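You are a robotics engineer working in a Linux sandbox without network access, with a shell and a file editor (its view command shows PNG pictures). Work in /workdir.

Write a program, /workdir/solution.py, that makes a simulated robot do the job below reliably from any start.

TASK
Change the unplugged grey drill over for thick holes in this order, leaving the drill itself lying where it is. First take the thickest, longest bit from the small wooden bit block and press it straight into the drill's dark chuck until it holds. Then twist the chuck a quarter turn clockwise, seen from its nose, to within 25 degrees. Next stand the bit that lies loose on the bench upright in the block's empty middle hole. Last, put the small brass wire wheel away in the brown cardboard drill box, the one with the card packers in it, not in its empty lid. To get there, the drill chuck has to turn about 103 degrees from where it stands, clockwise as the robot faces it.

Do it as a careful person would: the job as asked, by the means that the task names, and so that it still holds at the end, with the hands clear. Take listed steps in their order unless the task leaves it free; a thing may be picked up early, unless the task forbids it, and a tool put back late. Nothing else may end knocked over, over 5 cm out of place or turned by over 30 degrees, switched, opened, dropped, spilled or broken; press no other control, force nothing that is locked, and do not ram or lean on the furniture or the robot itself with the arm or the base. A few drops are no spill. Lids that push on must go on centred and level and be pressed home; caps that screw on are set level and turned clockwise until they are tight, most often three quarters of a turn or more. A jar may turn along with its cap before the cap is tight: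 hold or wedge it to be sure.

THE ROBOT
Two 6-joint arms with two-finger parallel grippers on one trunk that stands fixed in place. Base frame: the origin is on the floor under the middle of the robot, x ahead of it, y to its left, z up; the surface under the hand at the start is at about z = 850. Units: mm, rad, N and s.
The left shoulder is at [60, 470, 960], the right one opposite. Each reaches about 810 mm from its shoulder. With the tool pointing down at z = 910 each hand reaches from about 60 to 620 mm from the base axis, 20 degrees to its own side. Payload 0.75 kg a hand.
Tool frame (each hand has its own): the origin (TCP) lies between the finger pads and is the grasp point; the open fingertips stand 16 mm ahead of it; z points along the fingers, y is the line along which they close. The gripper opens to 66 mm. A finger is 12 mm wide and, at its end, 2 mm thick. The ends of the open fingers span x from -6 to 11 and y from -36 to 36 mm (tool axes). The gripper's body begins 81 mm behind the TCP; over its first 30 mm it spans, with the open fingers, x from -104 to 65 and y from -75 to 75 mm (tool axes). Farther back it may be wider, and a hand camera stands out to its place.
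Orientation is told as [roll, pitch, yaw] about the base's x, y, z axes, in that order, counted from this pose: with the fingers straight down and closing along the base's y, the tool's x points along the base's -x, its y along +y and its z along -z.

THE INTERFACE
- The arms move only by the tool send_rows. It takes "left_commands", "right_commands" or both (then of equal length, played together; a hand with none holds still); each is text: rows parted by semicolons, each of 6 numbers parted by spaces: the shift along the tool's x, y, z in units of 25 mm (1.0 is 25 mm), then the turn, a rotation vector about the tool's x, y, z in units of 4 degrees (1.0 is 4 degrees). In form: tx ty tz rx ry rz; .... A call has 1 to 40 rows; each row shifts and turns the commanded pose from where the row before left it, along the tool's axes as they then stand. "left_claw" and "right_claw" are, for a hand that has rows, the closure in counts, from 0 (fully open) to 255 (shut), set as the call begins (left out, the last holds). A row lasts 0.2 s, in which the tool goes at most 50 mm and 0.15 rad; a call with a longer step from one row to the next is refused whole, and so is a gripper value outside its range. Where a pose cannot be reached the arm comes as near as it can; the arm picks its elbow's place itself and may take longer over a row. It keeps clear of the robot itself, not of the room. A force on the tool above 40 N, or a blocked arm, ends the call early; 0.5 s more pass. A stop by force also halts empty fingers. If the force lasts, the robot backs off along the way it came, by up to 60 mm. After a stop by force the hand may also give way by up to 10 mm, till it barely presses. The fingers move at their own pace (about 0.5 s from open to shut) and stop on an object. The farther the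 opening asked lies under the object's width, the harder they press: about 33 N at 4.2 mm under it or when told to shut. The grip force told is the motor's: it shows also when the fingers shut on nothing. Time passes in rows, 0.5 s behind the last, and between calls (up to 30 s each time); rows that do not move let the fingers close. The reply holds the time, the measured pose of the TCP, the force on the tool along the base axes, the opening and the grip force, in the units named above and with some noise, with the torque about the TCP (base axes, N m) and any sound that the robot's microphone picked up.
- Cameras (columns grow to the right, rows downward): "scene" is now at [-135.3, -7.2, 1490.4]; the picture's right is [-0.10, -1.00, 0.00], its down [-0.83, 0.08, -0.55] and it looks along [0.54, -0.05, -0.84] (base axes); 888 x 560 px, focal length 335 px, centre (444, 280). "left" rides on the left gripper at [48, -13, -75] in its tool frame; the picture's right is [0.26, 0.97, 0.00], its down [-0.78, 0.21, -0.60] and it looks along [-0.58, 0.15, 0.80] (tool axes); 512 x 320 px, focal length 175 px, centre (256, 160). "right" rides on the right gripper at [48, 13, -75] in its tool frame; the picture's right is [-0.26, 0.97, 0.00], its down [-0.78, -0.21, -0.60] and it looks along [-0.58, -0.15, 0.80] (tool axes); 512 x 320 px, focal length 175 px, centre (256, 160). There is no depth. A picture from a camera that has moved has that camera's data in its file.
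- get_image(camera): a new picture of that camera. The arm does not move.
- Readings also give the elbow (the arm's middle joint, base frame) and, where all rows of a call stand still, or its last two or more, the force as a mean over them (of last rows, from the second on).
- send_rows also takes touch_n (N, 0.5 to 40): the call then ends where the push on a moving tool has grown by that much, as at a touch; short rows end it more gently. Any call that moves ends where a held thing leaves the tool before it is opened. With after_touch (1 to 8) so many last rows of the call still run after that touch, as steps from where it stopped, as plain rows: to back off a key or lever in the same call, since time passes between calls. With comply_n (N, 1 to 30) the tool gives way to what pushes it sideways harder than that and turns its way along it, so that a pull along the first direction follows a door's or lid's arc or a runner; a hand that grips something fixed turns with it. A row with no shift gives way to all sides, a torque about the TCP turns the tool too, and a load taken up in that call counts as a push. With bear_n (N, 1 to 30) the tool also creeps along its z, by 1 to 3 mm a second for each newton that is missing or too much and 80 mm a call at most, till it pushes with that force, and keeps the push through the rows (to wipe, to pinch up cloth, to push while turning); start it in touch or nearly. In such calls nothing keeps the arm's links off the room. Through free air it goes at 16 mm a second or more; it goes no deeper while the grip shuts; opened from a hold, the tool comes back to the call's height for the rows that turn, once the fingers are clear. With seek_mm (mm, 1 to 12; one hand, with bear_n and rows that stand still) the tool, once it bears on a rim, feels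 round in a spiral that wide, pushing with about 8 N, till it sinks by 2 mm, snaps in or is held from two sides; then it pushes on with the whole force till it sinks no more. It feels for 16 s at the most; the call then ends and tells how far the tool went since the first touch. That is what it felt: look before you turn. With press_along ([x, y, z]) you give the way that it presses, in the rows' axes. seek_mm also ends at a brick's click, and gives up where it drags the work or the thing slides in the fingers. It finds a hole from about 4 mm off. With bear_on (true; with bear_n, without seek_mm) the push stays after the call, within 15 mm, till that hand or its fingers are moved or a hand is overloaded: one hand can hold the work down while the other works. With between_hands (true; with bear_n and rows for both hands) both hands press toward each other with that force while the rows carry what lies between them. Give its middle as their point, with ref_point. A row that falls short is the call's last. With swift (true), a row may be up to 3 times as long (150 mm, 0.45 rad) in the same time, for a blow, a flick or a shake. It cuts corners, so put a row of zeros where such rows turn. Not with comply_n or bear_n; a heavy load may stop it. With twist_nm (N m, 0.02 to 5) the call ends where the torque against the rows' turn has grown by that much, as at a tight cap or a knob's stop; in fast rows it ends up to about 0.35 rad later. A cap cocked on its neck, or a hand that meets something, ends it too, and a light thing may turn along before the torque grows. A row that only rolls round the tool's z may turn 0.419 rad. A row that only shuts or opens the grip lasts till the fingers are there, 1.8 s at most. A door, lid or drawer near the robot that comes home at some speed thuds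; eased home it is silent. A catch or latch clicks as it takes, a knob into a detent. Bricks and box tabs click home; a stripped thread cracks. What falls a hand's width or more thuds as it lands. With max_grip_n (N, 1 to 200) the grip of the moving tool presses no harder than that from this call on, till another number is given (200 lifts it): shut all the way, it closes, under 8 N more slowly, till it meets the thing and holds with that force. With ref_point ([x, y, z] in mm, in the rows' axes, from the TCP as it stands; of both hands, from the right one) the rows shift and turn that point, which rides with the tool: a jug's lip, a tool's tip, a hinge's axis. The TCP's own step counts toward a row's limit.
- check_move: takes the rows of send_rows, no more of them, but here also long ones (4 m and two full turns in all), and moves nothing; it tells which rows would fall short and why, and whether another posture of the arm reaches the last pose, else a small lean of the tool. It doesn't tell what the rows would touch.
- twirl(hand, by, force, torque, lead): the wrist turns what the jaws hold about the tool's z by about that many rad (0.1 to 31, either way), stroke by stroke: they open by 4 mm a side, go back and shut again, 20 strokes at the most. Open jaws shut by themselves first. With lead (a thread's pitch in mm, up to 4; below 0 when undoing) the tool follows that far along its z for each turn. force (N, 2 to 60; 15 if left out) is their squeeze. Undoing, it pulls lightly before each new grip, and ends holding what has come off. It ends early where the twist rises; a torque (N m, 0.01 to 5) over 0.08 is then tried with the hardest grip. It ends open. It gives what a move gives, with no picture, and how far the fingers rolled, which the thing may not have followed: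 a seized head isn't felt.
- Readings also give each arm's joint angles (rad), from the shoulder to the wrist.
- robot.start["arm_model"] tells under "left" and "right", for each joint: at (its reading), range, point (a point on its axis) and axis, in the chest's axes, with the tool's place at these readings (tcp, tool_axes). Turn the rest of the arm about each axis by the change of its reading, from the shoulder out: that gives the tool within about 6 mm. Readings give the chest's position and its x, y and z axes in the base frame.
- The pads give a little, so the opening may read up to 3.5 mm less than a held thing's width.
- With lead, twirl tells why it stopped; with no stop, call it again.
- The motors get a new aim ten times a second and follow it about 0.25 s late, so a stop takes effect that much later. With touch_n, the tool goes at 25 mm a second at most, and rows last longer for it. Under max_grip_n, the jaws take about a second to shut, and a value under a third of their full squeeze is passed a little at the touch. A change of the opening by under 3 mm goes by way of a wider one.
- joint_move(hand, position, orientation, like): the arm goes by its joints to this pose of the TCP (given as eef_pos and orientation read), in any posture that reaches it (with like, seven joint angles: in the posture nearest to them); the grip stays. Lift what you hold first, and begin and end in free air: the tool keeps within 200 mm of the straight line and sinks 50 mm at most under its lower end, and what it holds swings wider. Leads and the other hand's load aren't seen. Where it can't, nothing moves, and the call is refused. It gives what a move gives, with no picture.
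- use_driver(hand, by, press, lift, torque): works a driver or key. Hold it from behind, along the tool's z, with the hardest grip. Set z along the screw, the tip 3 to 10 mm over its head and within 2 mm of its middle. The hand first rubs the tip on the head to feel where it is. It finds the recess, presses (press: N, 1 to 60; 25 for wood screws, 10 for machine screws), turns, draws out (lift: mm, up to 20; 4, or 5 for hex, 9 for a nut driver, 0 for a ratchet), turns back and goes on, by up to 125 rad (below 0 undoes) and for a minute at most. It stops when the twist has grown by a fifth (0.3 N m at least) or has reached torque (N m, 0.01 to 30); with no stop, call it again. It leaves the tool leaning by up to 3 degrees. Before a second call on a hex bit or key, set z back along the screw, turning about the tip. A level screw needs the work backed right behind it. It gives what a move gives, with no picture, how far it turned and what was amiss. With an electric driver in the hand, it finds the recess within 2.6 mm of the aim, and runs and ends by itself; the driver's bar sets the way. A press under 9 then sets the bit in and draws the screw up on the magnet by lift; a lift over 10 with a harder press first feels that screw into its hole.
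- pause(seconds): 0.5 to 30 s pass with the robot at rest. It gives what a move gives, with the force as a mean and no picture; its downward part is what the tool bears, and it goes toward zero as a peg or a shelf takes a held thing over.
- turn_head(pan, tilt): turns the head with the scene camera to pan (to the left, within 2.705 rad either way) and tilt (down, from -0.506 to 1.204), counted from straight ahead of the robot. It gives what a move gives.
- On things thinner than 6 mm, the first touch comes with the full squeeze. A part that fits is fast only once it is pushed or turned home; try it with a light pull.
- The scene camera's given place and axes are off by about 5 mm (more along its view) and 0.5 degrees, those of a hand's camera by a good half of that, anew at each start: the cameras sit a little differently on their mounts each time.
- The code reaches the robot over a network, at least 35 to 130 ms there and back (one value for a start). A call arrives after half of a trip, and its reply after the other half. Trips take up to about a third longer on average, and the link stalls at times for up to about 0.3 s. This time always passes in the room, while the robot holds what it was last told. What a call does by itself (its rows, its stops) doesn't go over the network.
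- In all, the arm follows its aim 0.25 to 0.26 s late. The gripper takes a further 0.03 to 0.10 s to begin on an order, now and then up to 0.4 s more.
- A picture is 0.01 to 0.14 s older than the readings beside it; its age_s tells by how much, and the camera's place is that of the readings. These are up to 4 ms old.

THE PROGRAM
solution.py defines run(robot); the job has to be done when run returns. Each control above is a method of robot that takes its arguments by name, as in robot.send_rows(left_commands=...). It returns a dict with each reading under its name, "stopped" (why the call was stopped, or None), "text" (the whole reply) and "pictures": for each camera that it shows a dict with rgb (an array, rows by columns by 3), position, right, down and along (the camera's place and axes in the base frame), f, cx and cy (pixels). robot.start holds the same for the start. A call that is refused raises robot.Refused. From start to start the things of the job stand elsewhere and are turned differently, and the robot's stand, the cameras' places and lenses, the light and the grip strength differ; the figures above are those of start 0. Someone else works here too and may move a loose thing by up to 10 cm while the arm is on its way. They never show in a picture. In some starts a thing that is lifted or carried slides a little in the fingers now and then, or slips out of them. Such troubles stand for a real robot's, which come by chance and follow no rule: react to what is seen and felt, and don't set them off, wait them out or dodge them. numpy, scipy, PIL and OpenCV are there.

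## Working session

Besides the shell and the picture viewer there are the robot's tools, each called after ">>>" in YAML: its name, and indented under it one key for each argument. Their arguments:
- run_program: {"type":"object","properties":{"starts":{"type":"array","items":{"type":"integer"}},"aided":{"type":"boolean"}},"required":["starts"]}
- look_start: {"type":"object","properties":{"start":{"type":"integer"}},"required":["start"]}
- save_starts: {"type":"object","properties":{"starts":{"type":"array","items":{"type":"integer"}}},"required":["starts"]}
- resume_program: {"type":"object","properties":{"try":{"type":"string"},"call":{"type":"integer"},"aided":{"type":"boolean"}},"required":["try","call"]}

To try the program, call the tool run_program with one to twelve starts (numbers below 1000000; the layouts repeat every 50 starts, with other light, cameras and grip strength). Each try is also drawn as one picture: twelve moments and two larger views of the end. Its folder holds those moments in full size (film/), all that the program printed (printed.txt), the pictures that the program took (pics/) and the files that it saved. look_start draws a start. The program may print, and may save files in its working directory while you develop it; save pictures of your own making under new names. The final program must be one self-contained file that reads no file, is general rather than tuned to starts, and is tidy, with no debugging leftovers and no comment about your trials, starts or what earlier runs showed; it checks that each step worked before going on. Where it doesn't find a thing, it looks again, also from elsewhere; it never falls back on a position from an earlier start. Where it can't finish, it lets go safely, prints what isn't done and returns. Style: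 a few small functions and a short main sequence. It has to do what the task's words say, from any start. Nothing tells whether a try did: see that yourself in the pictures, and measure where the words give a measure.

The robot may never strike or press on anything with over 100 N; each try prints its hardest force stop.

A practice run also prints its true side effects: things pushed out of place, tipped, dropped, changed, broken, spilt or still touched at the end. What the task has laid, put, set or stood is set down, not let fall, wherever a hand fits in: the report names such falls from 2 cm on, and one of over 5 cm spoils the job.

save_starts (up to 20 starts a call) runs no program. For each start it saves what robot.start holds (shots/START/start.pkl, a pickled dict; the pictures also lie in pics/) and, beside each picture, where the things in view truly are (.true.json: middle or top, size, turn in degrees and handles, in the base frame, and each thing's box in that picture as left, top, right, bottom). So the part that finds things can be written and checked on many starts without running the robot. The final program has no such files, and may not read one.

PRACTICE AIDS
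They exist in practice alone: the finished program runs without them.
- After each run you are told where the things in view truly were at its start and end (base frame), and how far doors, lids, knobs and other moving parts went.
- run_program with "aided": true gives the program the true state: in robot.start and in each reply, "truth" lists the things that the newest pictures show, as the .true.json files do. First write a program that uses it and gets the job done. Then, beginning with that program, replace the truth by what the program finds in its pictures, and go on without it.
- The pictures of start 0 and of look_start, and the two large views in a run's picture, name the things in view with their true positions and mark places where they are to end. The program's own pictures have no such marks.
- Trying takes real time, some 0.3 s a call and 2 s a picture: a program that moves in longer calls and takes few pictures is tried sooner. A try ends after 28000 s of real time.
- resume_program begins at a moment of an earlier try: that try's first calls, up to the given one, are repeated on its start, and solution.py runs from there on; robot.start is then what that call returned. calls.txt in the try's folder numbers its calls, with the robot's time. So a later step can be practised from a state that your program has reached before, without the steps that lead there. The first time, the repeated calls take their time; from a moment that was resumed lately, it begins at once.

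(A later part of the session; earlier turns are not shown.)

```bash
cd /workdir && cat src/50_job.py && cat src/90_main.py
```

```text
# --------------------------------------------------------------------- job

PADS = np.array([2.7, 0, 4])  # the middle of the finger pads
FINGERTIPS = np.array([0.8, 0, 13])
HOLE_DEPTH, CHUCK_DEPTH = 22, 13
RUN_UP = 18  # the loose bit comes down this far beside its hole, so as to brush aside a cord that lies over it
TWIST = 94 * DEG
SEATS = {THICK_BIT: (DRILL, ahead(np.eye(4), CHUCK_DEPTH)), LOOSE_BIT: (BLOCK, ahead(REVERSED, HOLE_DEPTH))}


def bit_hold(point, slant, reach):
    """A bit through this point of the tool, its shank slanted from the fingers toward the camera."""
    shank = turn(Y, slant * DEG) @ Z
    return pose(axes_from(shank, -Z), point + reach * shank)


def take(room, arm, part, views, holds, width):
    """Picks up a part by the best of these holds, each a cost and the part's pose in the tool frame."""
    opening, options = width + 16, []
    for cost, hold in holds:
        goal = room.places[part] @ inv(hold)
        options.append((cost, arm, [ahead(goal, -APPROACH), ahead(goal, -20), goal, shifted(goal, 40 * Z)], hold))
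    _, way, hold = room.choose(options, opening, but=part)
    arm.grip(opening)
    room.travel(arm, way[0])
    if not room.confirm(part, [*views, room.look(arm)], (0.5, 0.5, 0.5, 0.01, 0.01, 0), FAINT):
        raise Trouble(f"the {part.name} is no longer where it was")
    goal = room.places[part] @ inv(hold)
    arm.move(ahead(goal, -6))
    arm.settle(goal, FINGERTIPS, 0.7, 4)
    if not width - 4 < arm.grip(0) < width:
        raise Trouble(f"the fingers missed the {part.name}")
    arm.held, arm.hold = part, pose(axes_from(hold[:3, 2], -Z), hold[:3, 3])
    del room.places[part]
    arm.move(shifted(arm.tool(), 40 * Z), 5)


def set_down(room, arm, spots, holder=None):
    """Lays down what the hand holds at the best of these spots, on the bench or in a holder."""
    part, opening, options = arm.held, min(arm.width + 18, 66), []
    points = np.concatenate(arm.hand(opening)[:2] + arm.load())
    for spot, yaw, pitch, (_, axes, _) in product(spots, range(0, 360, 15), (0, 20, -20), part.rests[-2:]):
        goal = pose(turn(Z, yaw * DEG) @ turn(Y, pitch * DEG) @ axes, spot) @ inv(arm.hold)
        goal[2, 3] += spot[2] - apply(goal, points)[:, 2].min()
        tools = [shifted(goal, 100 * Z), shifted(goal, 50 * Z), goal, ahead(goal, -APPROACH)]
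        options.append((abs(pitch - 5) / 10 + room.chance.random(), arm, tools))
    _, (above, _, goal, _) = room.choose(options, opening)
    room.travel(arm, above)
    if holder and not room.confirm(holder, [room.scene(), room.look(arm)], least=FAINT):
        raise Trouble(f"the {holder.name} is no longer where it was")
    arm.move(shifted(goal, 6 * Z))
    arm.settle(goal, PADS, 1, 3)
    if norm(arm.gap(goal, PADS)) > 18:
        raise Trouble(f"something is in the way of the {part.name}")
    room.places[part] = goal @ arm.hold
    arm.grip(opening)
    arm.withdraw()


def lay_aside(room, arm):
    """Lays what the hand holds on a bare spot of the bench in front of its shoulder."""
    spots = room.bare[(room.bare[:, 0] > room.front + 110) & (np.abs(room.bare[:, 1] - 0.7 * arm.shoulder[1]) < 150)]
    set_down(room, arm, room.chance.permutation(spots)[:20])


def take_lying_bit(room, part):
    views = room.locate(part, room.right, 170, least=STARK)
    room.places[part] = right_way_round(part, room.places[part], views)
    holds = [(slant / 8, bit_hold(FINGERTIPS, slant, reach))
             for slant, reach in ((50, 56), (50, 50), (60, 50), (70, 45))]
    take(room, room.right, part, views, holds, 2 * part.radius)


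def standing(bit, block, x, views):
    """How clearly a bit is seen to stand in the hole at this x of the block, and its pose."""
    place = fit(bit, ahead(block @ shifted(REVERSED, x * X), HOLE_DEPTH), views, (0.3, 0.3, 0.3, 0.02, 0.02, 0))
    return clearness(bit, place, views), place


def chucking_slant(room):
    """The slant of a bit in the fingers that keeps the hand well off the bench while the bit lies along the chuck."""
    return 52 + np.arcsin(room.places.get(DRILL, LYING)[2, 2]) / DEG


def take_thick_bit(room):
    """Takes the thick bit from the block, at the other end from the thin one, or else from the bench."""
    views = room.locate(BLOCK, room.right, 230, 3)
    room.places[BLOCK] = max(room.places[BLOCK], ahead(room.places[BLOCK], 0, np.pi), key=lambda block:
                             standing(THICK_BIT, block, 42, views)[0] + standing(THIN_BIT, block, -42, views)[0])
    score, place = standing(THICK_BIT, room.places[BLOCK], 42, views)
    if score < FAINT:
        return take_lying_bit(room, THICK_BIT)
    room.places[THICK_BIT] = place
    room.map_cord()
    holds = [(cost, ahead(bit_hold(PADS, chucking_slant(room), reach), 0, spin * DEG))
             for reach, cost in ((55, 0), (70, 2), (85, 4)) for spin in range(0, 360, 10)]
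    take(room, room.right, THICK_BIT, views, holds, 8)


def take_wheel(room, views):
    """Takes the wheel by its shank if that points up, else by its rim, slanted so that it can be laid down."""
    spins = np.arange(0, 360, 20) * DEG
    if room.places[WHEEL][2, 2] < -0.5:
        holds = [(slant / 20, ahead(bit_hold(PADS, slant, 32), 0, spin)) for slant in (15, 35, 50) for spin in spins]
        return take(room, room.left, WHEEL, views, holds, 6)
    holds = [(cost, pose(turn(Y, slant * DEG), PADS) @ ahead(REVERSED, 0, spin))
             for slant, cost in ((-60, 2), (-42, 0), (45, 0), (60, 2)) for spin in spins]
    take(room, room.left, WHEEL, views, holds, 50)


def in_box(room, part):
    return part in room.places and all(np.abs((inv(room.places[BOX]) @ room.places[part])[:2, 3]) < (100, 120))


def gauge(room, count):
    """Measures with both hands' cameras just how the bit sits in the right hand."""
    arm = room.right
    arm.relax()
    views, shank = [room.look(arm)], arm.tool() @ arm.hold
    axis, point = shank[:3, 2], shank[:3, 3]
    sight = axes_from(axis, views[0].place - point)[:, 0]
    views += room.inspect(room.left, point, 145, count, 2 * [sight, -sight] + 3 * [axis, -axis], (25, 40, 55))
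    riding = [view.riding(arm) for view in views]
    for spread in (5, 2, 8, 0.04, 0.1, 0), (1, 1, 2, 0.02, 0.02, 0):
        arm.hold = fit(arm.held, arm.hold, riding, spread)
    if clearness(arm.held, arm.hold, riding) < CLEAR:
        raise Trouble(f"the {arm.held.name} is not to be made out in the hand")


def check_seated(room, part):
    """Makes sure by sight that a bit sits at full depth in its holder."""
    holder, seat = SEATS[part]
    room.places[part] = room.places[holder] @ seat
    for _ in range(3):
        views = room.inspect(room.right, apply(room.places[part], -28 * Z), 190)
        if not room.confirm(holder, views):
            del room.places[part]
            views = room.locate(holder, room.right, 230)
        room.places[part] = room.places[holder] @ seat
        if room.confirm(part, views, (0.5, 0.5, 2, 0.025, 0.025, 0), FAINT):
            room.seated.add(part)
            return
    room.seated.discard(part)
    raise Trouble(f"the {part.name} does not sit in the {holder.name}")


def at_mouth(arm, mouth, spin, depth, forward=4, lean=0, aside=0):
    """The tool pose for a bit that leans to the x side of a hole's mouth, by the leading point of its end."""
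    leading = mouth @ pose(turn(Y, -lean * DEG), (forward, aside, depth))
    return leading @ pose(turn(Z, spin), -arm.held.radius * X) @ inv(arm.hold)


def depth_in_chuck(room):
    """How far the end of the bit in the right hand is past the chuck's mouth; beside the mouth, not at all."""
    tip = apply(inv(room.places[DRILL]) @ room.right.tool(), room.right.tip)
    return tip[2] if norm(tip[:2]) < 5 else min(tip[2], 0)


def sight_mouth(room, slide=0):
    """Measures chuck and bit anew with both hands' cameras, and tells the bit's depth."""
    arm = room.right
    views = [room.picture(arm), room.picture(room.left)]
    if not room.confirm(DRILL, views, (1.5, 4, 4, 0.02, 0.01, 0)):
        raise Trouble("the drill is no longer where it was")
    room.places[DRILL] = fit(NOSE, room.places[DRILL], views)
    arm.hold = fit(arm.held, arm.hold, [view.riding(arm) for view in views], (2, 1, slide, 0.015, 0.04, 0))
    return depth_in_chuck(room)


def find_mouth(room, roll):
    """Sets the edge of the leaning bit lightly into the chuck's mouth and draws it up till its end slips in."""
    arm = room.right
    for _ in range(3):
        arm.move(at_mouth(arm, room.places[DRILL], roll, -6, 3, 9), 5)
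        sight_mouth(room, slide=4)
        chuck = room.places[DRILL]
        arm.settle(at_mouth(arm, chuck, roll, -1.5, 3, 9), arm.tip, 0.5, 8)
        for forward, sway in (3, 0), (4.5, 0), (5.5, 1), (5.5, -1), (4.5, 0):
            depth = depth_in_chuck(room)
            if depth < 3.5:
                goal = at_mouth(arm, chuck, roll, min(depth + 3.3, 6), forward, 9, sway if depth < 1.2 else 0)
                arm.press(goal, arm.tip, 0.4 * chuck[:3, 2])
        depth = sight_mouth(room)
        if depth > 2.3:
            return depth
        arm.move(shifted(arm.tool(), -7 * chuck[:3, 2]), 3)
    raise Trouble("the thick bit does not find the chuck's mouth")


def press_home(room, roll, depth):
    """Straightens the bit and presses it in, ever harder till it snaps, unless the drill gives way."""
    arm, start = room.right, room.places[DRILL]
    lean, force = 9, 1
    while "snap" not in room.sounds:
        chuck, lean = room.places[DRILL], max(lean - 3, 0)
        if force > 20 or not 1.5 < depth < CHUCK_DEPTH + 5 or (inv(start) @ chuck)[2, 3] > 6:
            raise Trouble("the thick bit does not go home in the chuck")
        arm.press(at_mouth(arm, chuck, roll, depth + 2, lean=lean), arm.tip, force * chuck[:3, 2])
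        before, depth = depth, sight_mouth(room)
        force += 1 if depth < before + 0.7 and not lean else 0.2


def is_fast(room):
    """Tells whether the bit stays at full depth in the chuck at a light pull."""
    room.right.draw_out(15)
    room.locate(DRILL, room.left, 240)
    return "snap" in room.sounds or depth_in_chuck(room) > CHUCK_DEPTH - 2.5


def tilt_back(room):
    """Rests the end of a bit that has sagged in the fingers on the bench, and lowers the hand to right it."""
    arm, chuck = room.right, room.places[DRILL]
    sag = chucking_slant(room) * DEG - np.arccos(arm.hold[2, 2])
    if sag < 10 * DEG:
        return
    hold, end = about(PADS, turn(Y, sag)) @ arm.hold, np.append(apply(chuck, -30 * Z)[:2], BENCH + 2)
    goal = pose(axes_from(chuck[:3, 2] - 0.45 * Z, Z), end) @ inv(hold)
    touch = shifted(goal, end - apply(goal, arm.tip))
    room.travel(arm, shifted(touch, 30 * Z))
    arm.move(touch)
    arm.move(goal, 3)
    arm.settle(goal, PADS, 1.5, 3)
    arm.hold = hold
    arm.move(shifted(goal, 30 * Z))


def ways_into_chuck(room):
    """The hand may be rolled about the chuck's axis, best by some 30 degrees."""
    stops = (-20, 6, 9), (3, 5, 9), (CHUCK_DEPTH,)
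    for roll in np.arange(0, 50, 5) * DEG:
        tools = [at_mouth(room.right, room.places[DRILL], roll, *stop) for stop in stops]
        yield (roll - 0.5) ** 2, room.right, tools, roll


def insert_thick_bit(room):
    """Brings the bit in the right hand home in the chuck and lets go."""
    arm = room.right
    room.locate(DRILL, room.left, 240)
    if room.home is None:
        room.home = room.places[DRILL]
    keep_drill_in_place(room, room.left)
    room.park(room.left)
    tilt_back(room)
    _, way, roll = room.choose(ways_into_chuck(room))
    room.travel(arm, way[0])
    gauge(room, 1)
    sight_mouth(room, slide=4)
    room.sounds = ""
    try:
        press_home(room, roll, find_mouth(room, roll))
    except Trouble:
        if "snap" not in room.sounds and not is_fast(room):
            raise
    room.seated.add(THICK_BIT)
    arm.grip(28)
    room.park(room.left)
    arm.withdraw()


def chuck_grip(drill, roll, lean, camera):
    """The fingers across the chuck, rolled clockwise from above, the camera behind (1) or before it (-1)."""
    axes = turn(Z, roll * DEG) @ turn(Y, lean * DEG) @ axes_from(-X, camera * Z)
    return drill @ pose(axes, 28 * Z - axes @ (PADS + 3 * Z))


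def ways_to_twist(room):
    """Grips on the chuck, each with the angle of its stroke; the fewer strokes for the rest of the twist the better."""
    rest = (TWIST - room.twisted) / DEG
    counts = range(1, max(round(rest / 25), 1) + 1)
    for strokes, first, lean, camera in product(counts, range(-40, 30, 5), (5, 18, 30), (1, -1)):
        last = first + rest / strokes
        if last < 60:
            grips = [chuck_grip(room.places[DRILL], roll, lean, camera) for roll in np.linspace(first, last, 3)]
            tools = [ahead(grips[0], -APPROACH), *grips, ahead(grips[-1], -APPROACH)]
            yield 2 * strokes + abs(first + last) / 100, room.right, tools, (first, lean, camera), (last - first) * DEG


def twist_stroke(room):
    """Takes the chuck lightly, rolls it clockwise about its axis and lets go."""
    arm = room.right
    _, _, grip, angle = room.choose(ways_to_twist(room), 46)
    arm.grip(46)
    room.travel(arm, ahead(chuck_grip(room.places[DRILL], *grip), -APPROACH))
    if not room.confirm(DRILL, [room.look(arm)], (0.3, 3, 3, 0.03, 0.003, 0)):
        return check_seated(room, THICK_BIT)
    drill = room.places[DRILL]
    arm.move(ahead(chuck_grip(drill, *grip), -3))
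    arm.settle(chuck_grip(drill, *grip), PADS, 1.2, 4)
    if not 28 < arm.grip(0, 8) < 37:
        raise Trouble("the fingers missed the chuck")
    start = arm.tool()
    arc = np.array([about(drill[:3, 3], turn(drill[:3, 2], part)) @ start for part in span(0, angle, 0.05)[1:]])
    try:
        arm.follow(arm.joints(arc))
    finally:
        room.twisted += rotvec(arm.tool() @ inv(start)) @ drill[:3, 2]
    arm.grip(46)
    arm.withdraw()


def footprint(drill):
    """The drill's middle and heading on the bench."""
    return pose(axes_from(Z, drill[:3, 2]), apply(drill, 135 * Z) * (1, 1, 0))


def body_grip(drill, roll, lean, camera):
    return ahead(chuck_grip(ahead(drill, 40), roll, lean, camera), 3)


def slide_drill(room, arm, goal):
    """Takes the drill by the front of its body and slides it along the bench to this footprint."""
    options = []
    for grip in product(range(-30, 31, 5), (5, 18, 30, 42), (1, -1)):
        tool = body_grip(room.places[DRILL], *grip)
        if arm.slack(arm.joints(goal @ inv(footprint(room.places[DRILL])) @ tool)) > 0:
            options.append((abs(grip[0]) / 10 + grip[1] / 30, arm, [ahead(tool, -APPROACH), tool], grip))
    _, (above, _), grip = room.choose(options, 66)
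    arm.grip(66)
    room.travel(arm, above)
    if not room.confirm(DRILL, [room.look(arm)], (0.3, 3, 3, 0.03, 0.003, 0)):
        return
    tool = body_grip(room.places[DRILL], *grip)
    arm.move(ahead(tool, -25))
    arm.settle(ahead(tool, -22), PADS, 1, 4)
    arm.move(tool, 4)
    if not 56 < arm.grip(0) < 65:
        raise Trouble("the fingers missed the drill")
    arm.move(goal @ inv(footprint(room.places[DRILL])) @ arm.tool(), 5)
    arm.relax()
    arm.grip(66)
    arm.withdraw()


def keep_drill_in_place(room, arm):
    """Slides the drill back if it has crept away on its cord. The hand overshoots, as the drill trails it."""
    for _ in range(2):
        now, home = footprint(room.places[DRILL]), footprint(room.home)
        shift, spin = (home - now)[:3, 3], rotvec(home @ inv(now))
        astray = max(norm(shift), 85 * norm(spin))
        if astray < 30:
            return
        room.park(room.other(arm))
        try:
            slide_drill(room, arm, pose(turn(spin, 15 / astray) @ home[:3, :3], home[:3, 3] + 15 / astray * shift))
        except OutOfReach:
            print("The drill has crept to where it cannot be taken.")
            return
        room.places[DRILL] = room.home
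        room.locate(DRILL, arm, 240)
        if THICK_BIT in room.seated:
            check_seated(room, THICK_BIT)


def check_hold(arm, view, leeway):
    """Raises if the view shows that the bit has slid since it was gauged."""
    riding = view.riding(arm)
    now = fit(arm.held, arm.hold, [riding], (0.5, 1, 4, 0.015, 0.01, 0))
    if norm(np.cross(now[:3, 3] - arm.tip, unit(arm.tip - riding.place))) > leeway:
        raise Trouble(f"the {arm.held.name} has slid in the fingers")


def find_hole(room, corner, spin):
    """Dips the edge of the leaning bit into the middle hole and draws it to a corner; tells where the mouth is."""
    arm = room.right
    for aside, leeway in (0, 3.5), (1.2, 2), (-1.2, 2):
        mouth = ahead(REVERSED, 0, corner) @ pose(np.eye(3), aside * Y)
        arm.move(shifted(arm.tool(), 6 * Z))
        arm.move(at_mouth(arm, room.places[BLOCK] @ mouth, spin, -9, RUN_UP, 20))
        arm.settle(at_mouth(arm, room.places[BLOCK] @ mouth, spin, -6, RUN_UP, 20), arm.tip, 1.5, 4)
        view = room.look(arm)
        check_hold(arm, view, leeway)
        if not room.confirm(BLOCK, [view], (0.7, 0.7, 1, 0.005, 0.005, 0.012)):
            raise Trouble("the block is no longer where it was")
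        mouth = room.places[BLOCK] @ mouth
        arm.settle(at_mouth(arm, mouth, spin, -5, 5, 20), arm.tip, 1.5, 2)
        arm.settle(at_mouth(arm, mouth, spin, -2, 1.5, 20), arm.tip, 0.6, 10)
        for depth, forward in (1.8, 1.5), (2.2, 3), (2.6, 5), (3, 6.5), (4.5, 6.5):
            arm.settle(at_mouth(arm, mouth, spin, depth, forward, 20), arm.tip, 0.8, 2)
        if arm.gap(at_mouth(arm, mouth, spin, 3, 6.5, 20), arm.tip)[2] > 0:
            return mouth
    raise Trouble("the loose bit does not find the hole")


def ways_into_hole(room):
    """The bit should lean to a corner of the hole, away from the cord, and the way that the fingers hold it stiffly."""
    arm, cord = room.right, cKDTree(room.cord)
    for corner, spin in product(np.arange(0, 360, 15) * DEG, repeat=2):
        mouth = ahead(room.places[BLOCK] @ REVERSED, 0, corner)
        tools = [at_mouth(arm, mouth, spin, *stop) for stop in ((-35, RUN_UP, 20), (4, 6, 20), (HOLE_DEPTH - 3, 6.5))]
        leeway = cord.query(apply(mouth, span((RUN_UP, 0, -10), (RUN_UP, 0, -40), 5)))[0].min()
        cost = 5 * np.cos(2 * corner) ** 2 + 20 * np.exp(-leeway / 5) + 6 * abs(np.cos(spin))
        yield cost, arm, [*tools, ahead(tools[-1], -APPROACH)], corner, spin


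def insert_loose_bit(room):
    """Brings the bit in the right hand to the bottom of the middle hole and lets go."""
    arm = room.right
    shown = [(z / 50, arm, [ahead(pose(LYING, (room.front + x, y, BENCH + z)), 0, 30 * DEG) @ inv(arm.hold)])
             for x, y, z in product((120, 160), (-200, -140, -80), (50, 90, 130))]
    room.travel(arm, room.choose(shown)[1][0])
    gauge(room, 2)
    room.park(room.left)
    if apply(inv(arm.hold), FINGERTIPS)[0] > 2.5:
        lay_aside(room, arm)
        raise Trouble("the loose bit sat too near the ends of the fingers")
    room.locate(BLOCK, arm, 230)
    _, tools, corner, spin = room.choose(ways_into_hole(room), 20)
    room.travel(arm, tools[0])
    mouth = find_hole(room, corner, spin)
    for depth in 9, HOLE_DEPTH - 3:
        goal = at_mouth(arm, mouth, spin, depth, 6.5)
        arm.move(goal, 6)
        arm.settle(goal, arm.tip, 2, 3)
        if arm.gap(goal, arm.tip)[2] < -4:
            raise Trouble("the loose bit does not sink into the hole")
    room.seated.add(LOOSE_BIT)
    arm.grip(20)
    arm.withdraw()


# ------------------------------------------------------------------- steps

def look_round(room):
    """look over the bench"""
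    views = room.survey()
    for part in DRILL, BLOCK, LOOSE_BIT, WHEEL, BOX:
        room.search(part, views, candidates(part, views))
    room.map_clutter()
    room.map_cord()


def make_room(room):
    """move the wire wheel away from the front of the chuck"""
    places = room.places
    if DRILL in places and WHEEL in places and norm(apply(places[DRILL], -80 * Z) - places[WHEEL][:3, 3]) < 70:
        take_wheel(room, room.locate(WHEEL, room.left, least=STARK))
    if room.left.held:
        lay_aside(room, room.left)
        room.park(room.left)


def chuck_thick_bit(room):
    """press the thick bit into the chuck"""
    if THICK_BIT not in room.seated:
        if room.right.held is not THICK_BIT:
            take_thick_bit(room)
        insert_thick_bit(room)
    check_seated(room, THICK_BIT)
    keep_drill_in_place(room, room.right)


def twist_chuck(room):
    """twist the chuck a quarter turn"""
    for _ in range(8):
        if room.twisted > TWIST - 6 * DEG:
            check_seated(room, THICK_BIT)
            return keep_drill_in_place(room, room.right)
        twist_stroke(room)
    raise Trouble("the chuck does not turn")


def stand_loose_bit(room):
    """stand the loose bit in the block's middle hole"""
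    if LOOSE_BIT not in room.seated:
        if room.right.held is not LOOSE_BIT:
            take_lying_bit(room, LOOSE_BIT)
        insert_loose_bit(room)
    check_seated(room, LOOSE_BIT)
    room.park(room.right)


def box_wheel(room):
    """put the wire wheel in the drill box"""
    arm = room.left
    for _ in range(3):
        room.locate(BOX, arm, 280)
        if arm.held is not WHEEL:
            views = room.locate(WHEEL, arm, least=FAINT if in_box(room, WHEEL) else STARK)
            if in_box(room, WHEEL):
                return
            take_wheel(room, views)
        box = room.places[BOX]
        spots = [apply(box, (-np.sign(box[0, 0]) * x, y, -71)) for x in (28, 45) for y in (-30, 0, 30)]
        set_down(room, arm, spots, BOX)
    raise Trouble("the wire wheel does not stay in the box")


def clear_hands(room):
    """get the hands clear"""
    for arm in room.arms:
        back_off(room, arm)
        if arm.held:
            lay_aside(room, arm)
        room.park(arm)


def back_off(room, arm):
    """Frees a hand from whatever it touches. What it still holds it keeps; what it lost is sought under it."""
    if arm.held and arm.width < 2:
        place, (height, axes, _) = arm.tool() @ arm.hold, arm.held.rests[-1]
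        room.places[arm.held] = pose(turn(Z, np.arctan2(*place[1::-1, 2])) @ axes, (*place[:2, 3], BENCH + height))
        arm.grip(20)
    if arm.tool()[2, 3] > BENCH + 120:
        return
    if not arm.held:
        arm.grip(min(arm.width + 20, 66))
        arm.withdraw()
        return
    if arm.held in SEATS:
        arm.draw_out(20)
    arm.move(shifted(arm.tool(), 30 * Z))


def attempt(step, room, times=8):
    """Tries a step till it works, freeing the hands after each failure; its docstring names it in the report."""
    for count in range(times):
        try:
            for arm in room.arms if count else ():
                back_off(room, arm)
            step(room)
            room.before = room.scene()
            return True
        except (Trouble, ValueError, cv2.error) as trouble:  # the latter two come of pictures that show nothing
            print(f"Trying to {step.__doc__}: {trouble}")
    return False


def run(robot):
    room = Room(robot)
    steps = [look_round, make_room, chuck_thick_bit, twist_chuck, stand_loose_bit, box_wheel]
    while steps and attempt(steps[0], room):
        steps.pop(0)
    if not attempt(clear_hands, room):
        steps.append(clear_hands)
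    print("Not done: " + "; ".join(step.__doc__ for step in steps) if steps else "The job is done.")
```

```bash
cd /workdir && cat src/00_head.py src/10_arm.py
```

```text
"""Change the drill over: thick bit into the chuck, twist the chuck, loose bit
into the block, wire wheel into the box.

The arms' readings are off by degrees, so the program first calibrates both arms
and all cameras against the grain of the bench. Everything is then measured by
fitting outlines of the known parts to the calibrated pictures.
"""
from copy import copy
from functools import cached_property, lru_cache
from itertools import product

import cv2
import numpy as np
from numpy.linalg import inv
from scipy import ndimage
from scipy.optimize import least_squares
from scipy.spatial import cKDTree
from scipy.spatial.transform import Rotation

X, Y, Z = np.eye(3)
DEG = np.pi / 180
BENCH = 850.0
AREA_CORNER, AREA_SIZE = np.array([120.0, -640.0]), (720, 1280)  # the part of the bench that the arms reach


class Trouble(Exception):
    """A step did not go as planned."""


class OutOfReach(Trouble):
    """No pose will do."""


# ---------------------------------------------------------------- geometry

def norm(v):
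    return np.linalg.norm(v, axis=-1)


def unit(v):
    return np.asarray(v) / norm(v)[..., None]


def turn(axis, angle=1.0):
    """The rotation matrix about this axis, or a stack of them."""
    vectors = np.multiply.outer(angle, axis)
    return Rotation.from_rotvec(vectors.reshape(-1, 3)).as_matrix().reshape(vectors.shape + (3,))


def rotvec(matrix):
    return Rotation.from_matrix(matrix[..., :3, :3]).as_rotvec()


def heading(azimuth, elevation=0.0):
    return turn(Z, azimuth) @ turn(Y, -elevation) @ X


def pose(axes, origin):
    result = np.zeros(np.shape(axes)[:-2] + (4, 4))
    result[..., :3, :3], result[..., :3, 3], result[..., 3, 3] = axes, origin, 1
    return result


def apply(frame, points):
    return np.asarray(points) @ frame[:3, :3].T + frame[:3, 3]


def shifted(frame, shift):
    return pose(frame[:3, :3], frame[:3, 3] + shift)


def ahead(frame, distance, spin=0.0):
    """The frame moved along its own z and spun about it."""
    return frame @ pose(turn(Z, spin), distance * Z)


def about(point, rotation):
    """The motion that turns about this point."""
    return pose(rotation, point - rotation @ point)


def axes_from(z, x):
    """Right-handed axes with this z and with x as near to the given one as can be."""
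    y = unit(np.cross(z, x))
    return np.column_stack([np.cross(y, unit(z)), y, unit(z)])


def straight(start, end, step=20.0):
    """Poses along the straight way from start (left out) to end."""
    shift, spin = end[:3, 3] - start[:3, 3], rotvec(end @ inv(start))
    count = int(max(norm(shift), 300 * norm(spin)) / step) + 1
    share = np.arange(1, count + 1) / count
    return pose(turn(spin, share) @ start[:3, :3], start[:3, 3] + np.outer(share, shift))


def span(start, end, step):
    return np.linspace(start, end, int(np.max(np.abs(np.subtract(end, start))) / step) + 2)


def taper(near, far, step=15.0):
    """Points all through a tapered block, each end given as (z, x from, x to, y from, y to)."""
    return np.array([(x, y, z) for z, x0, x1, y0, y1 in span(near, far, step)
                     for x in span(x0, x1, step) for y in span(y0, y1, step)])


def brick(xs, ys, zs, step=15.0):
    return taper((zs[0], *xs, *ys), (zs[1], *xs, *ys), step)


def lathe(*profile):
    """Points on a convex round piece, given by (z, radius) pairs."""
    levels = np.concatenate([span(a, b, 6) for a, b in zip(profile, profile[1:])])
    ring = heading(np.arange(24) * 15 * DEG)
    return np.concatenate([z * Z + radius * ring for z, radius in levels])


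# -------------------------------------------------------------------- arms

APPROACH = 50  # a hand comes and goes straight along its fingers for this far


class Arm:
    """One arm. Poses are true ones; joint angles are those that the motors read."""

    FINGERS_DOWN = np.diag([-1.0, 1.0, -1.0])
    STIFFNESS = np.array([130, 90, 330, 60, 60, 20]) * 1000.0
    FINGER = [taper((15.5, -2.5, 8, 0, 2.5), (-30, -15, 20.5, 3, 23), 5),
              taper((-30, -15, 20.5, 3, 23), (-80, -28, 34, 6, 30), 12)]
    BODY = [brick((-32, 32), (-75, 75), (-125, -80)), brick((-112, -40), (-22, 22), (-155, -81)),
            brick((38, 65), (-28, 28), (-112, -80)), lathe((-125, 35), (-230, 38))[::5]]

    def __init__(self, robot, name, call):
        self.name, self.call = name, call
        model = robot.start["arm_model"][name]
        chest = np.round(robot.start["chest position"])
        joints = np.array(model["point"])[[1, 3, 5]] + chest
        tool = pose(proper(np.transpose(model["tool_axes"])), model["tcp"] + chest)
        self.shoulder = joints[0]
        self.links = norm(np.diff([*joints, tool[:3, 3]], axis=0))
        self.mount = inv(tool) @ camera_pose(robot.start["pictures"][name])
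        self.errors = np.zeros(18)  # of the base (6), the joints' zeros (6), the camera (6)
        self.q = self.read_joints(tool)
        self.aim, self.command = self.q, tool
        real = [0, 1, 3, 4, 5, 6]
        self.limits = np.array(model["range"])[real]
        self.limits[1:3] += (self.q - np.array(model["at"])[real])[1:3, None]
        self.limits[2, 0], self.limits[4] = 0.3, (0.3, 1.95)
        self.width, self.angles = robot.start[name + "_width"], model["at"]
        self.held = self.hold = None  # the part in the fingers, and its pose in the tool frame

    @property
    def tip(self):
        """The end of the held bit's shank, in the tool frame."""
        return self.hold[:3, 3]

    def read_chain(self, q):
        """Elbow, wrist and tool pose as the readings have them."""
        upper = turn(Z, q[..., 0]) @ turn(Y, q[..., 1])
        fore = upper @ turn(Y, q[..., 2])
        hand = fore @ turn(Z, q[..., 3]) @ turn(Y, q[..., 4]) @ turn(Z, q[..., 5])
        elbow = self.shoulder + self.links[0] * upper[..., 2]
        wrist = elbow + self.links[1] * fore[..., 2]
        return elbow, wrist, pose(hand, wrist + self.links[2] * hand[..., 2])

    def read_joints(self, tool):
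        """The joint angles at which the tool reads this pose."""
        upper, fore, hand = self.links
        w = tool[..., :3, 3] - hand * tool[..., :3, 2] - self.shoulder
        waist = np.arctan2(w[..., 1], w[..., 0])
        elbow = np.arccos(np.clip((norm(w) ** 2 - upper ** 2 - fore ** 2) / (2 * upper * fore), -1, 1))
        lean = (np.arctan2(norm(w[..., :2]), w[..., 2])
                - np.arctan2(fore * np.sin(elbow), upper + fore * np.cos(elbow)))
        m = turn(Y, -lean - elbow) @ turn(Z, -waist) @ tool[..., :3, :3]
        return np.stack([waist, lean, elbow, np.arctan2(m[..., 1, 2], m[..., 0, 2]),
                         np.arccos(np.clip(m[..., 2, 2], -1, 1)),
                         np.arctan2(m[..., 2, 1], -m[..., 2, 0])], axis=-1)

    def base(self):
        return shifted(about(self.shoulder, turn(self.errors[3:6])), self.errors[:3])

    def tool(self, q=None):
        """The true pose of the tool, now or at these joint angles."""
        return self.base() @ self.read_chain((self.q if q is None else q) + self.errors[6:12])[2]

    def joints(self, tool):
        """The joint angles at which the tool truly has this pose."""
        return self.read_joints(inv(self.base()) @ tool) - self.errors[6:12]

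    def eye(self):
        """The camera's pose in the tool frame."""
        return self.mount @ pose(turn(self.errors[15:18]), self.errors[12:15])

    def hand(self, width):
        """The hand's convex pieces in the tool frame, fingers first."""
        return [(piece + width / 2 * Y) * (1, side, 1) for piece in self.FINGER for side in (1, -1)] + self.BODY

    def load(self):
        return [apply(self.hold, self.held.points[::3])] if self.held else []

    def pieces(self, q, width):
        """The convex pieces of hand and forearm in the room."""
        elbow, wrist = apply(self.base(), self.read_chain(q + self.errors[6:12])[:2])
        forearm = apply(pose(axes_from(elbow - wrist, Y), wrist), lathe((0, 40), (self.links[1], 40))[::5])
        return [apply(self.tool(q), piece) for piece in self.hand(width)] + [forearm]

    def slack(self, q):
        """How far the joints are from the ends of their useful range."""
        return np.minimum(q - self.limits[:, 0], self.limits[:, 1] - q).min(axis=-1)

    def levers(self, q, point=np.zeros(3)):
        """How a point of the tool moves with each joint, a row to a joint."""
        tools = self.tool(q[..., None, :] + 1e-5 * np.eye(7, 6))
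        places = tools[..., :3, :3] @ point + tools[..., :3, 3]
        return (places[..., :6, :] - places[..., 6:, :]) / 1e-5

    def lag(self, q, way):
        """How far the aim must lead joints that move this way (-1 to 1), for friction and weight."""
        reach = norm((self.read_chain(q)[1] - self.shoulder)[..., :2])
        lead = way * np.array([2.6, 0, 6, 3.3, 3.6, 3]) + self.levers(q)[..., 2] * [0, 0.004, 0.011, 0.03, 0.026, 0]
        lead[..., 1] += (way[..., 1] - 1) * (3.5 + 0.035 * reach)
        lead[..., 1:3] -= 1
        return lead / 1000

    def note(self, reply):
        axes = Rotation.from_euler("xyz", reply[self.name + "_orientation"]).as_matrix()
        self.q = self.read_joints(pose(axes @ self.FINGERS_DOWN, reply[self.name + "_eef_pos"]))
        self.width, self.angles = reply[self.name + "_width"], reply[self.name + "_joint angles"]

    def send(self, aims, **options):
        """Plays joint aims, one to a row. Rows count in 0.1 mm and mrad; the rest is carried over."""
        rows, self.aim = [], aims[-1]
        for aim in aims:
            for goal in straight(self.command, self.read_chain(aim)[2], 44):
                step = inv(self.command) @ goal
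                shift, spin = step[:3, 3].round(1), rotvec(step).round(3)
                self.command = self.command @ pose(turn(spin), shift)
                rows.append(" ".join(f"{v:.6f}" for v in [*shift / 25, *spin / (4 * DEG)]))
        for first in range(0, len(rows), 40):
            options[self.name + "_commands"] = ";".join(rows[first:first + 40])
            reply = self.call("send_rows", **options)
            if reply["stopped"]:
                self.aim, self.command = self.q, self.read_chain(self.q)[2]
                raise Trouble(f"the {self.name} arm was stopped ({reply['stopped']})")

    def nudge(self, aim):
        """Sets a nearby joint aim outright, which is steadier than a row."""
        tool = self.read_chain(aim)[2]
        angles = Rotation.from_matrix(tool[:3, :3] @ self.FINGERS_DOWN).as_euler("xyz")
        try:
            self.call("joint_move", hand=self.name, position=list(tool[:3, 3]), orientation=list(angles),
                      like=list(self.angles))
            self.aim, self.command = aim, tool
        except Trouble:
            self.send([aim])
        if self.held and self.width < 2:
            raise Trouble(f"the {self.held.name} has slipped out of the fingers")

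    def gap(self, goal, point):
        return apply(goal, point) - apply(self.tool(), point)

    def steer(self, goal, point):
        """The joint angles that bring a point of the tool to where a nearby goal has it, and each joint's way."""
        gap, levers = self.gap(goal, point), self.levers(self.q, point)
        change = self.joints(goal) - self.q
        change -= np.clip(change, -0.008, 0.008)
        change += (gap - change @ levers) @ np.linalg.pinv(levers)
        return self.q + change, np.clip(change / (np.abs(change).max() + 1e-9) * 4 * min(norm(gap), 1), -1, 1)

    def settle(self, goal, point, within, tries):
        """Nudges a point of the tool to the goal, learning by how much each joint falls short either way."""
        short = np.zeros((2, 6))
        for _ in range(tries):
            if norm(self.gap(goal, point)) > within:
                target, way = self.steer(goal, point)
                ways = np.clip([-way, way], 0, 1)
                self.nudge(target + self.lag(self.q, way) + (ways * short).sum(axis=0))
                short += 0.5 * ways * np.clip(target - self.q, -0.004, 0.004)

    def press(self, goal, point, force):
        """Steers for the goal while that point of the tool pushes with this force."""
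        target, way = self.steer(goal, point)
        self.nudge(target + self.lag(self.q, way) + self.levers(self.q, point) @ force / self.STIFFNESS)

    def relax(self):
        """Stops pushing."""
        self.nudge(self.q + self.lag(self.q, np.zeros(6)))

    def follow(self, path):
        """Follows joint angles, leading each joint by its friction."""
        steps = np.diff([self.q, *path], axis=0)
        if np.abs(steps).max() > 1:
            raise Trouble(f"the {self.name} arm cannot go that way")
        aims = path + self.lag(path, np.clip(steps / 0.001, -1, 1))
        self.send([*aims, aims[-1]])

    def path(self, stops):
        """Joint angles from the present ones through these stops, a row's length apart."""
        fine = np.concatenate([np.linspace(a, b, 60) for a, b in zip([self.q, *stops], stops)])
        steps = inv(self.tool(fine[:-1])) @ self.tool(fine[1:])
        rows = np.cumsum([0, *np.maximum(norm(steps[:, :3, 3]) / 32, norm(rotvec(steps)) / 0.125)])
        marks = np.linspace(0, rows[-1], int(rows[-1]) + 2)[1:]
        return np.column_stack([np.interp(marks, rows, joint) for joint in fine.T])

    def move(self, goal, step=8.0):
        """Moves the tool, or what it holds, straight to where the goal has it."""
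        hold = self.hold if self.held else np.eye(4)
        self.follow(self.joints(straight(self.tool() @ hold, goal @ hold, step) @ inv(hold)))

    def grip(self, opening, force=200):
        """Sets the fingers, which lets go of what they held, and tells how wide they then stand."""
        self.held = None
        self.send([self.aim] * 3, max_grip_n=force, **{self.name + "_claw": round(255 * (1 - opening / 66))})
        return self.width

    def draw_out(self, distance):
        """Draws the held bit back along its length."""
        self.move(ahead(self.tool() @ self.hold, -distance) @ inv(self.hold), 3)

    def withdraw(self):
        self.move(ahead(self.tool(), -APPROACH))
```

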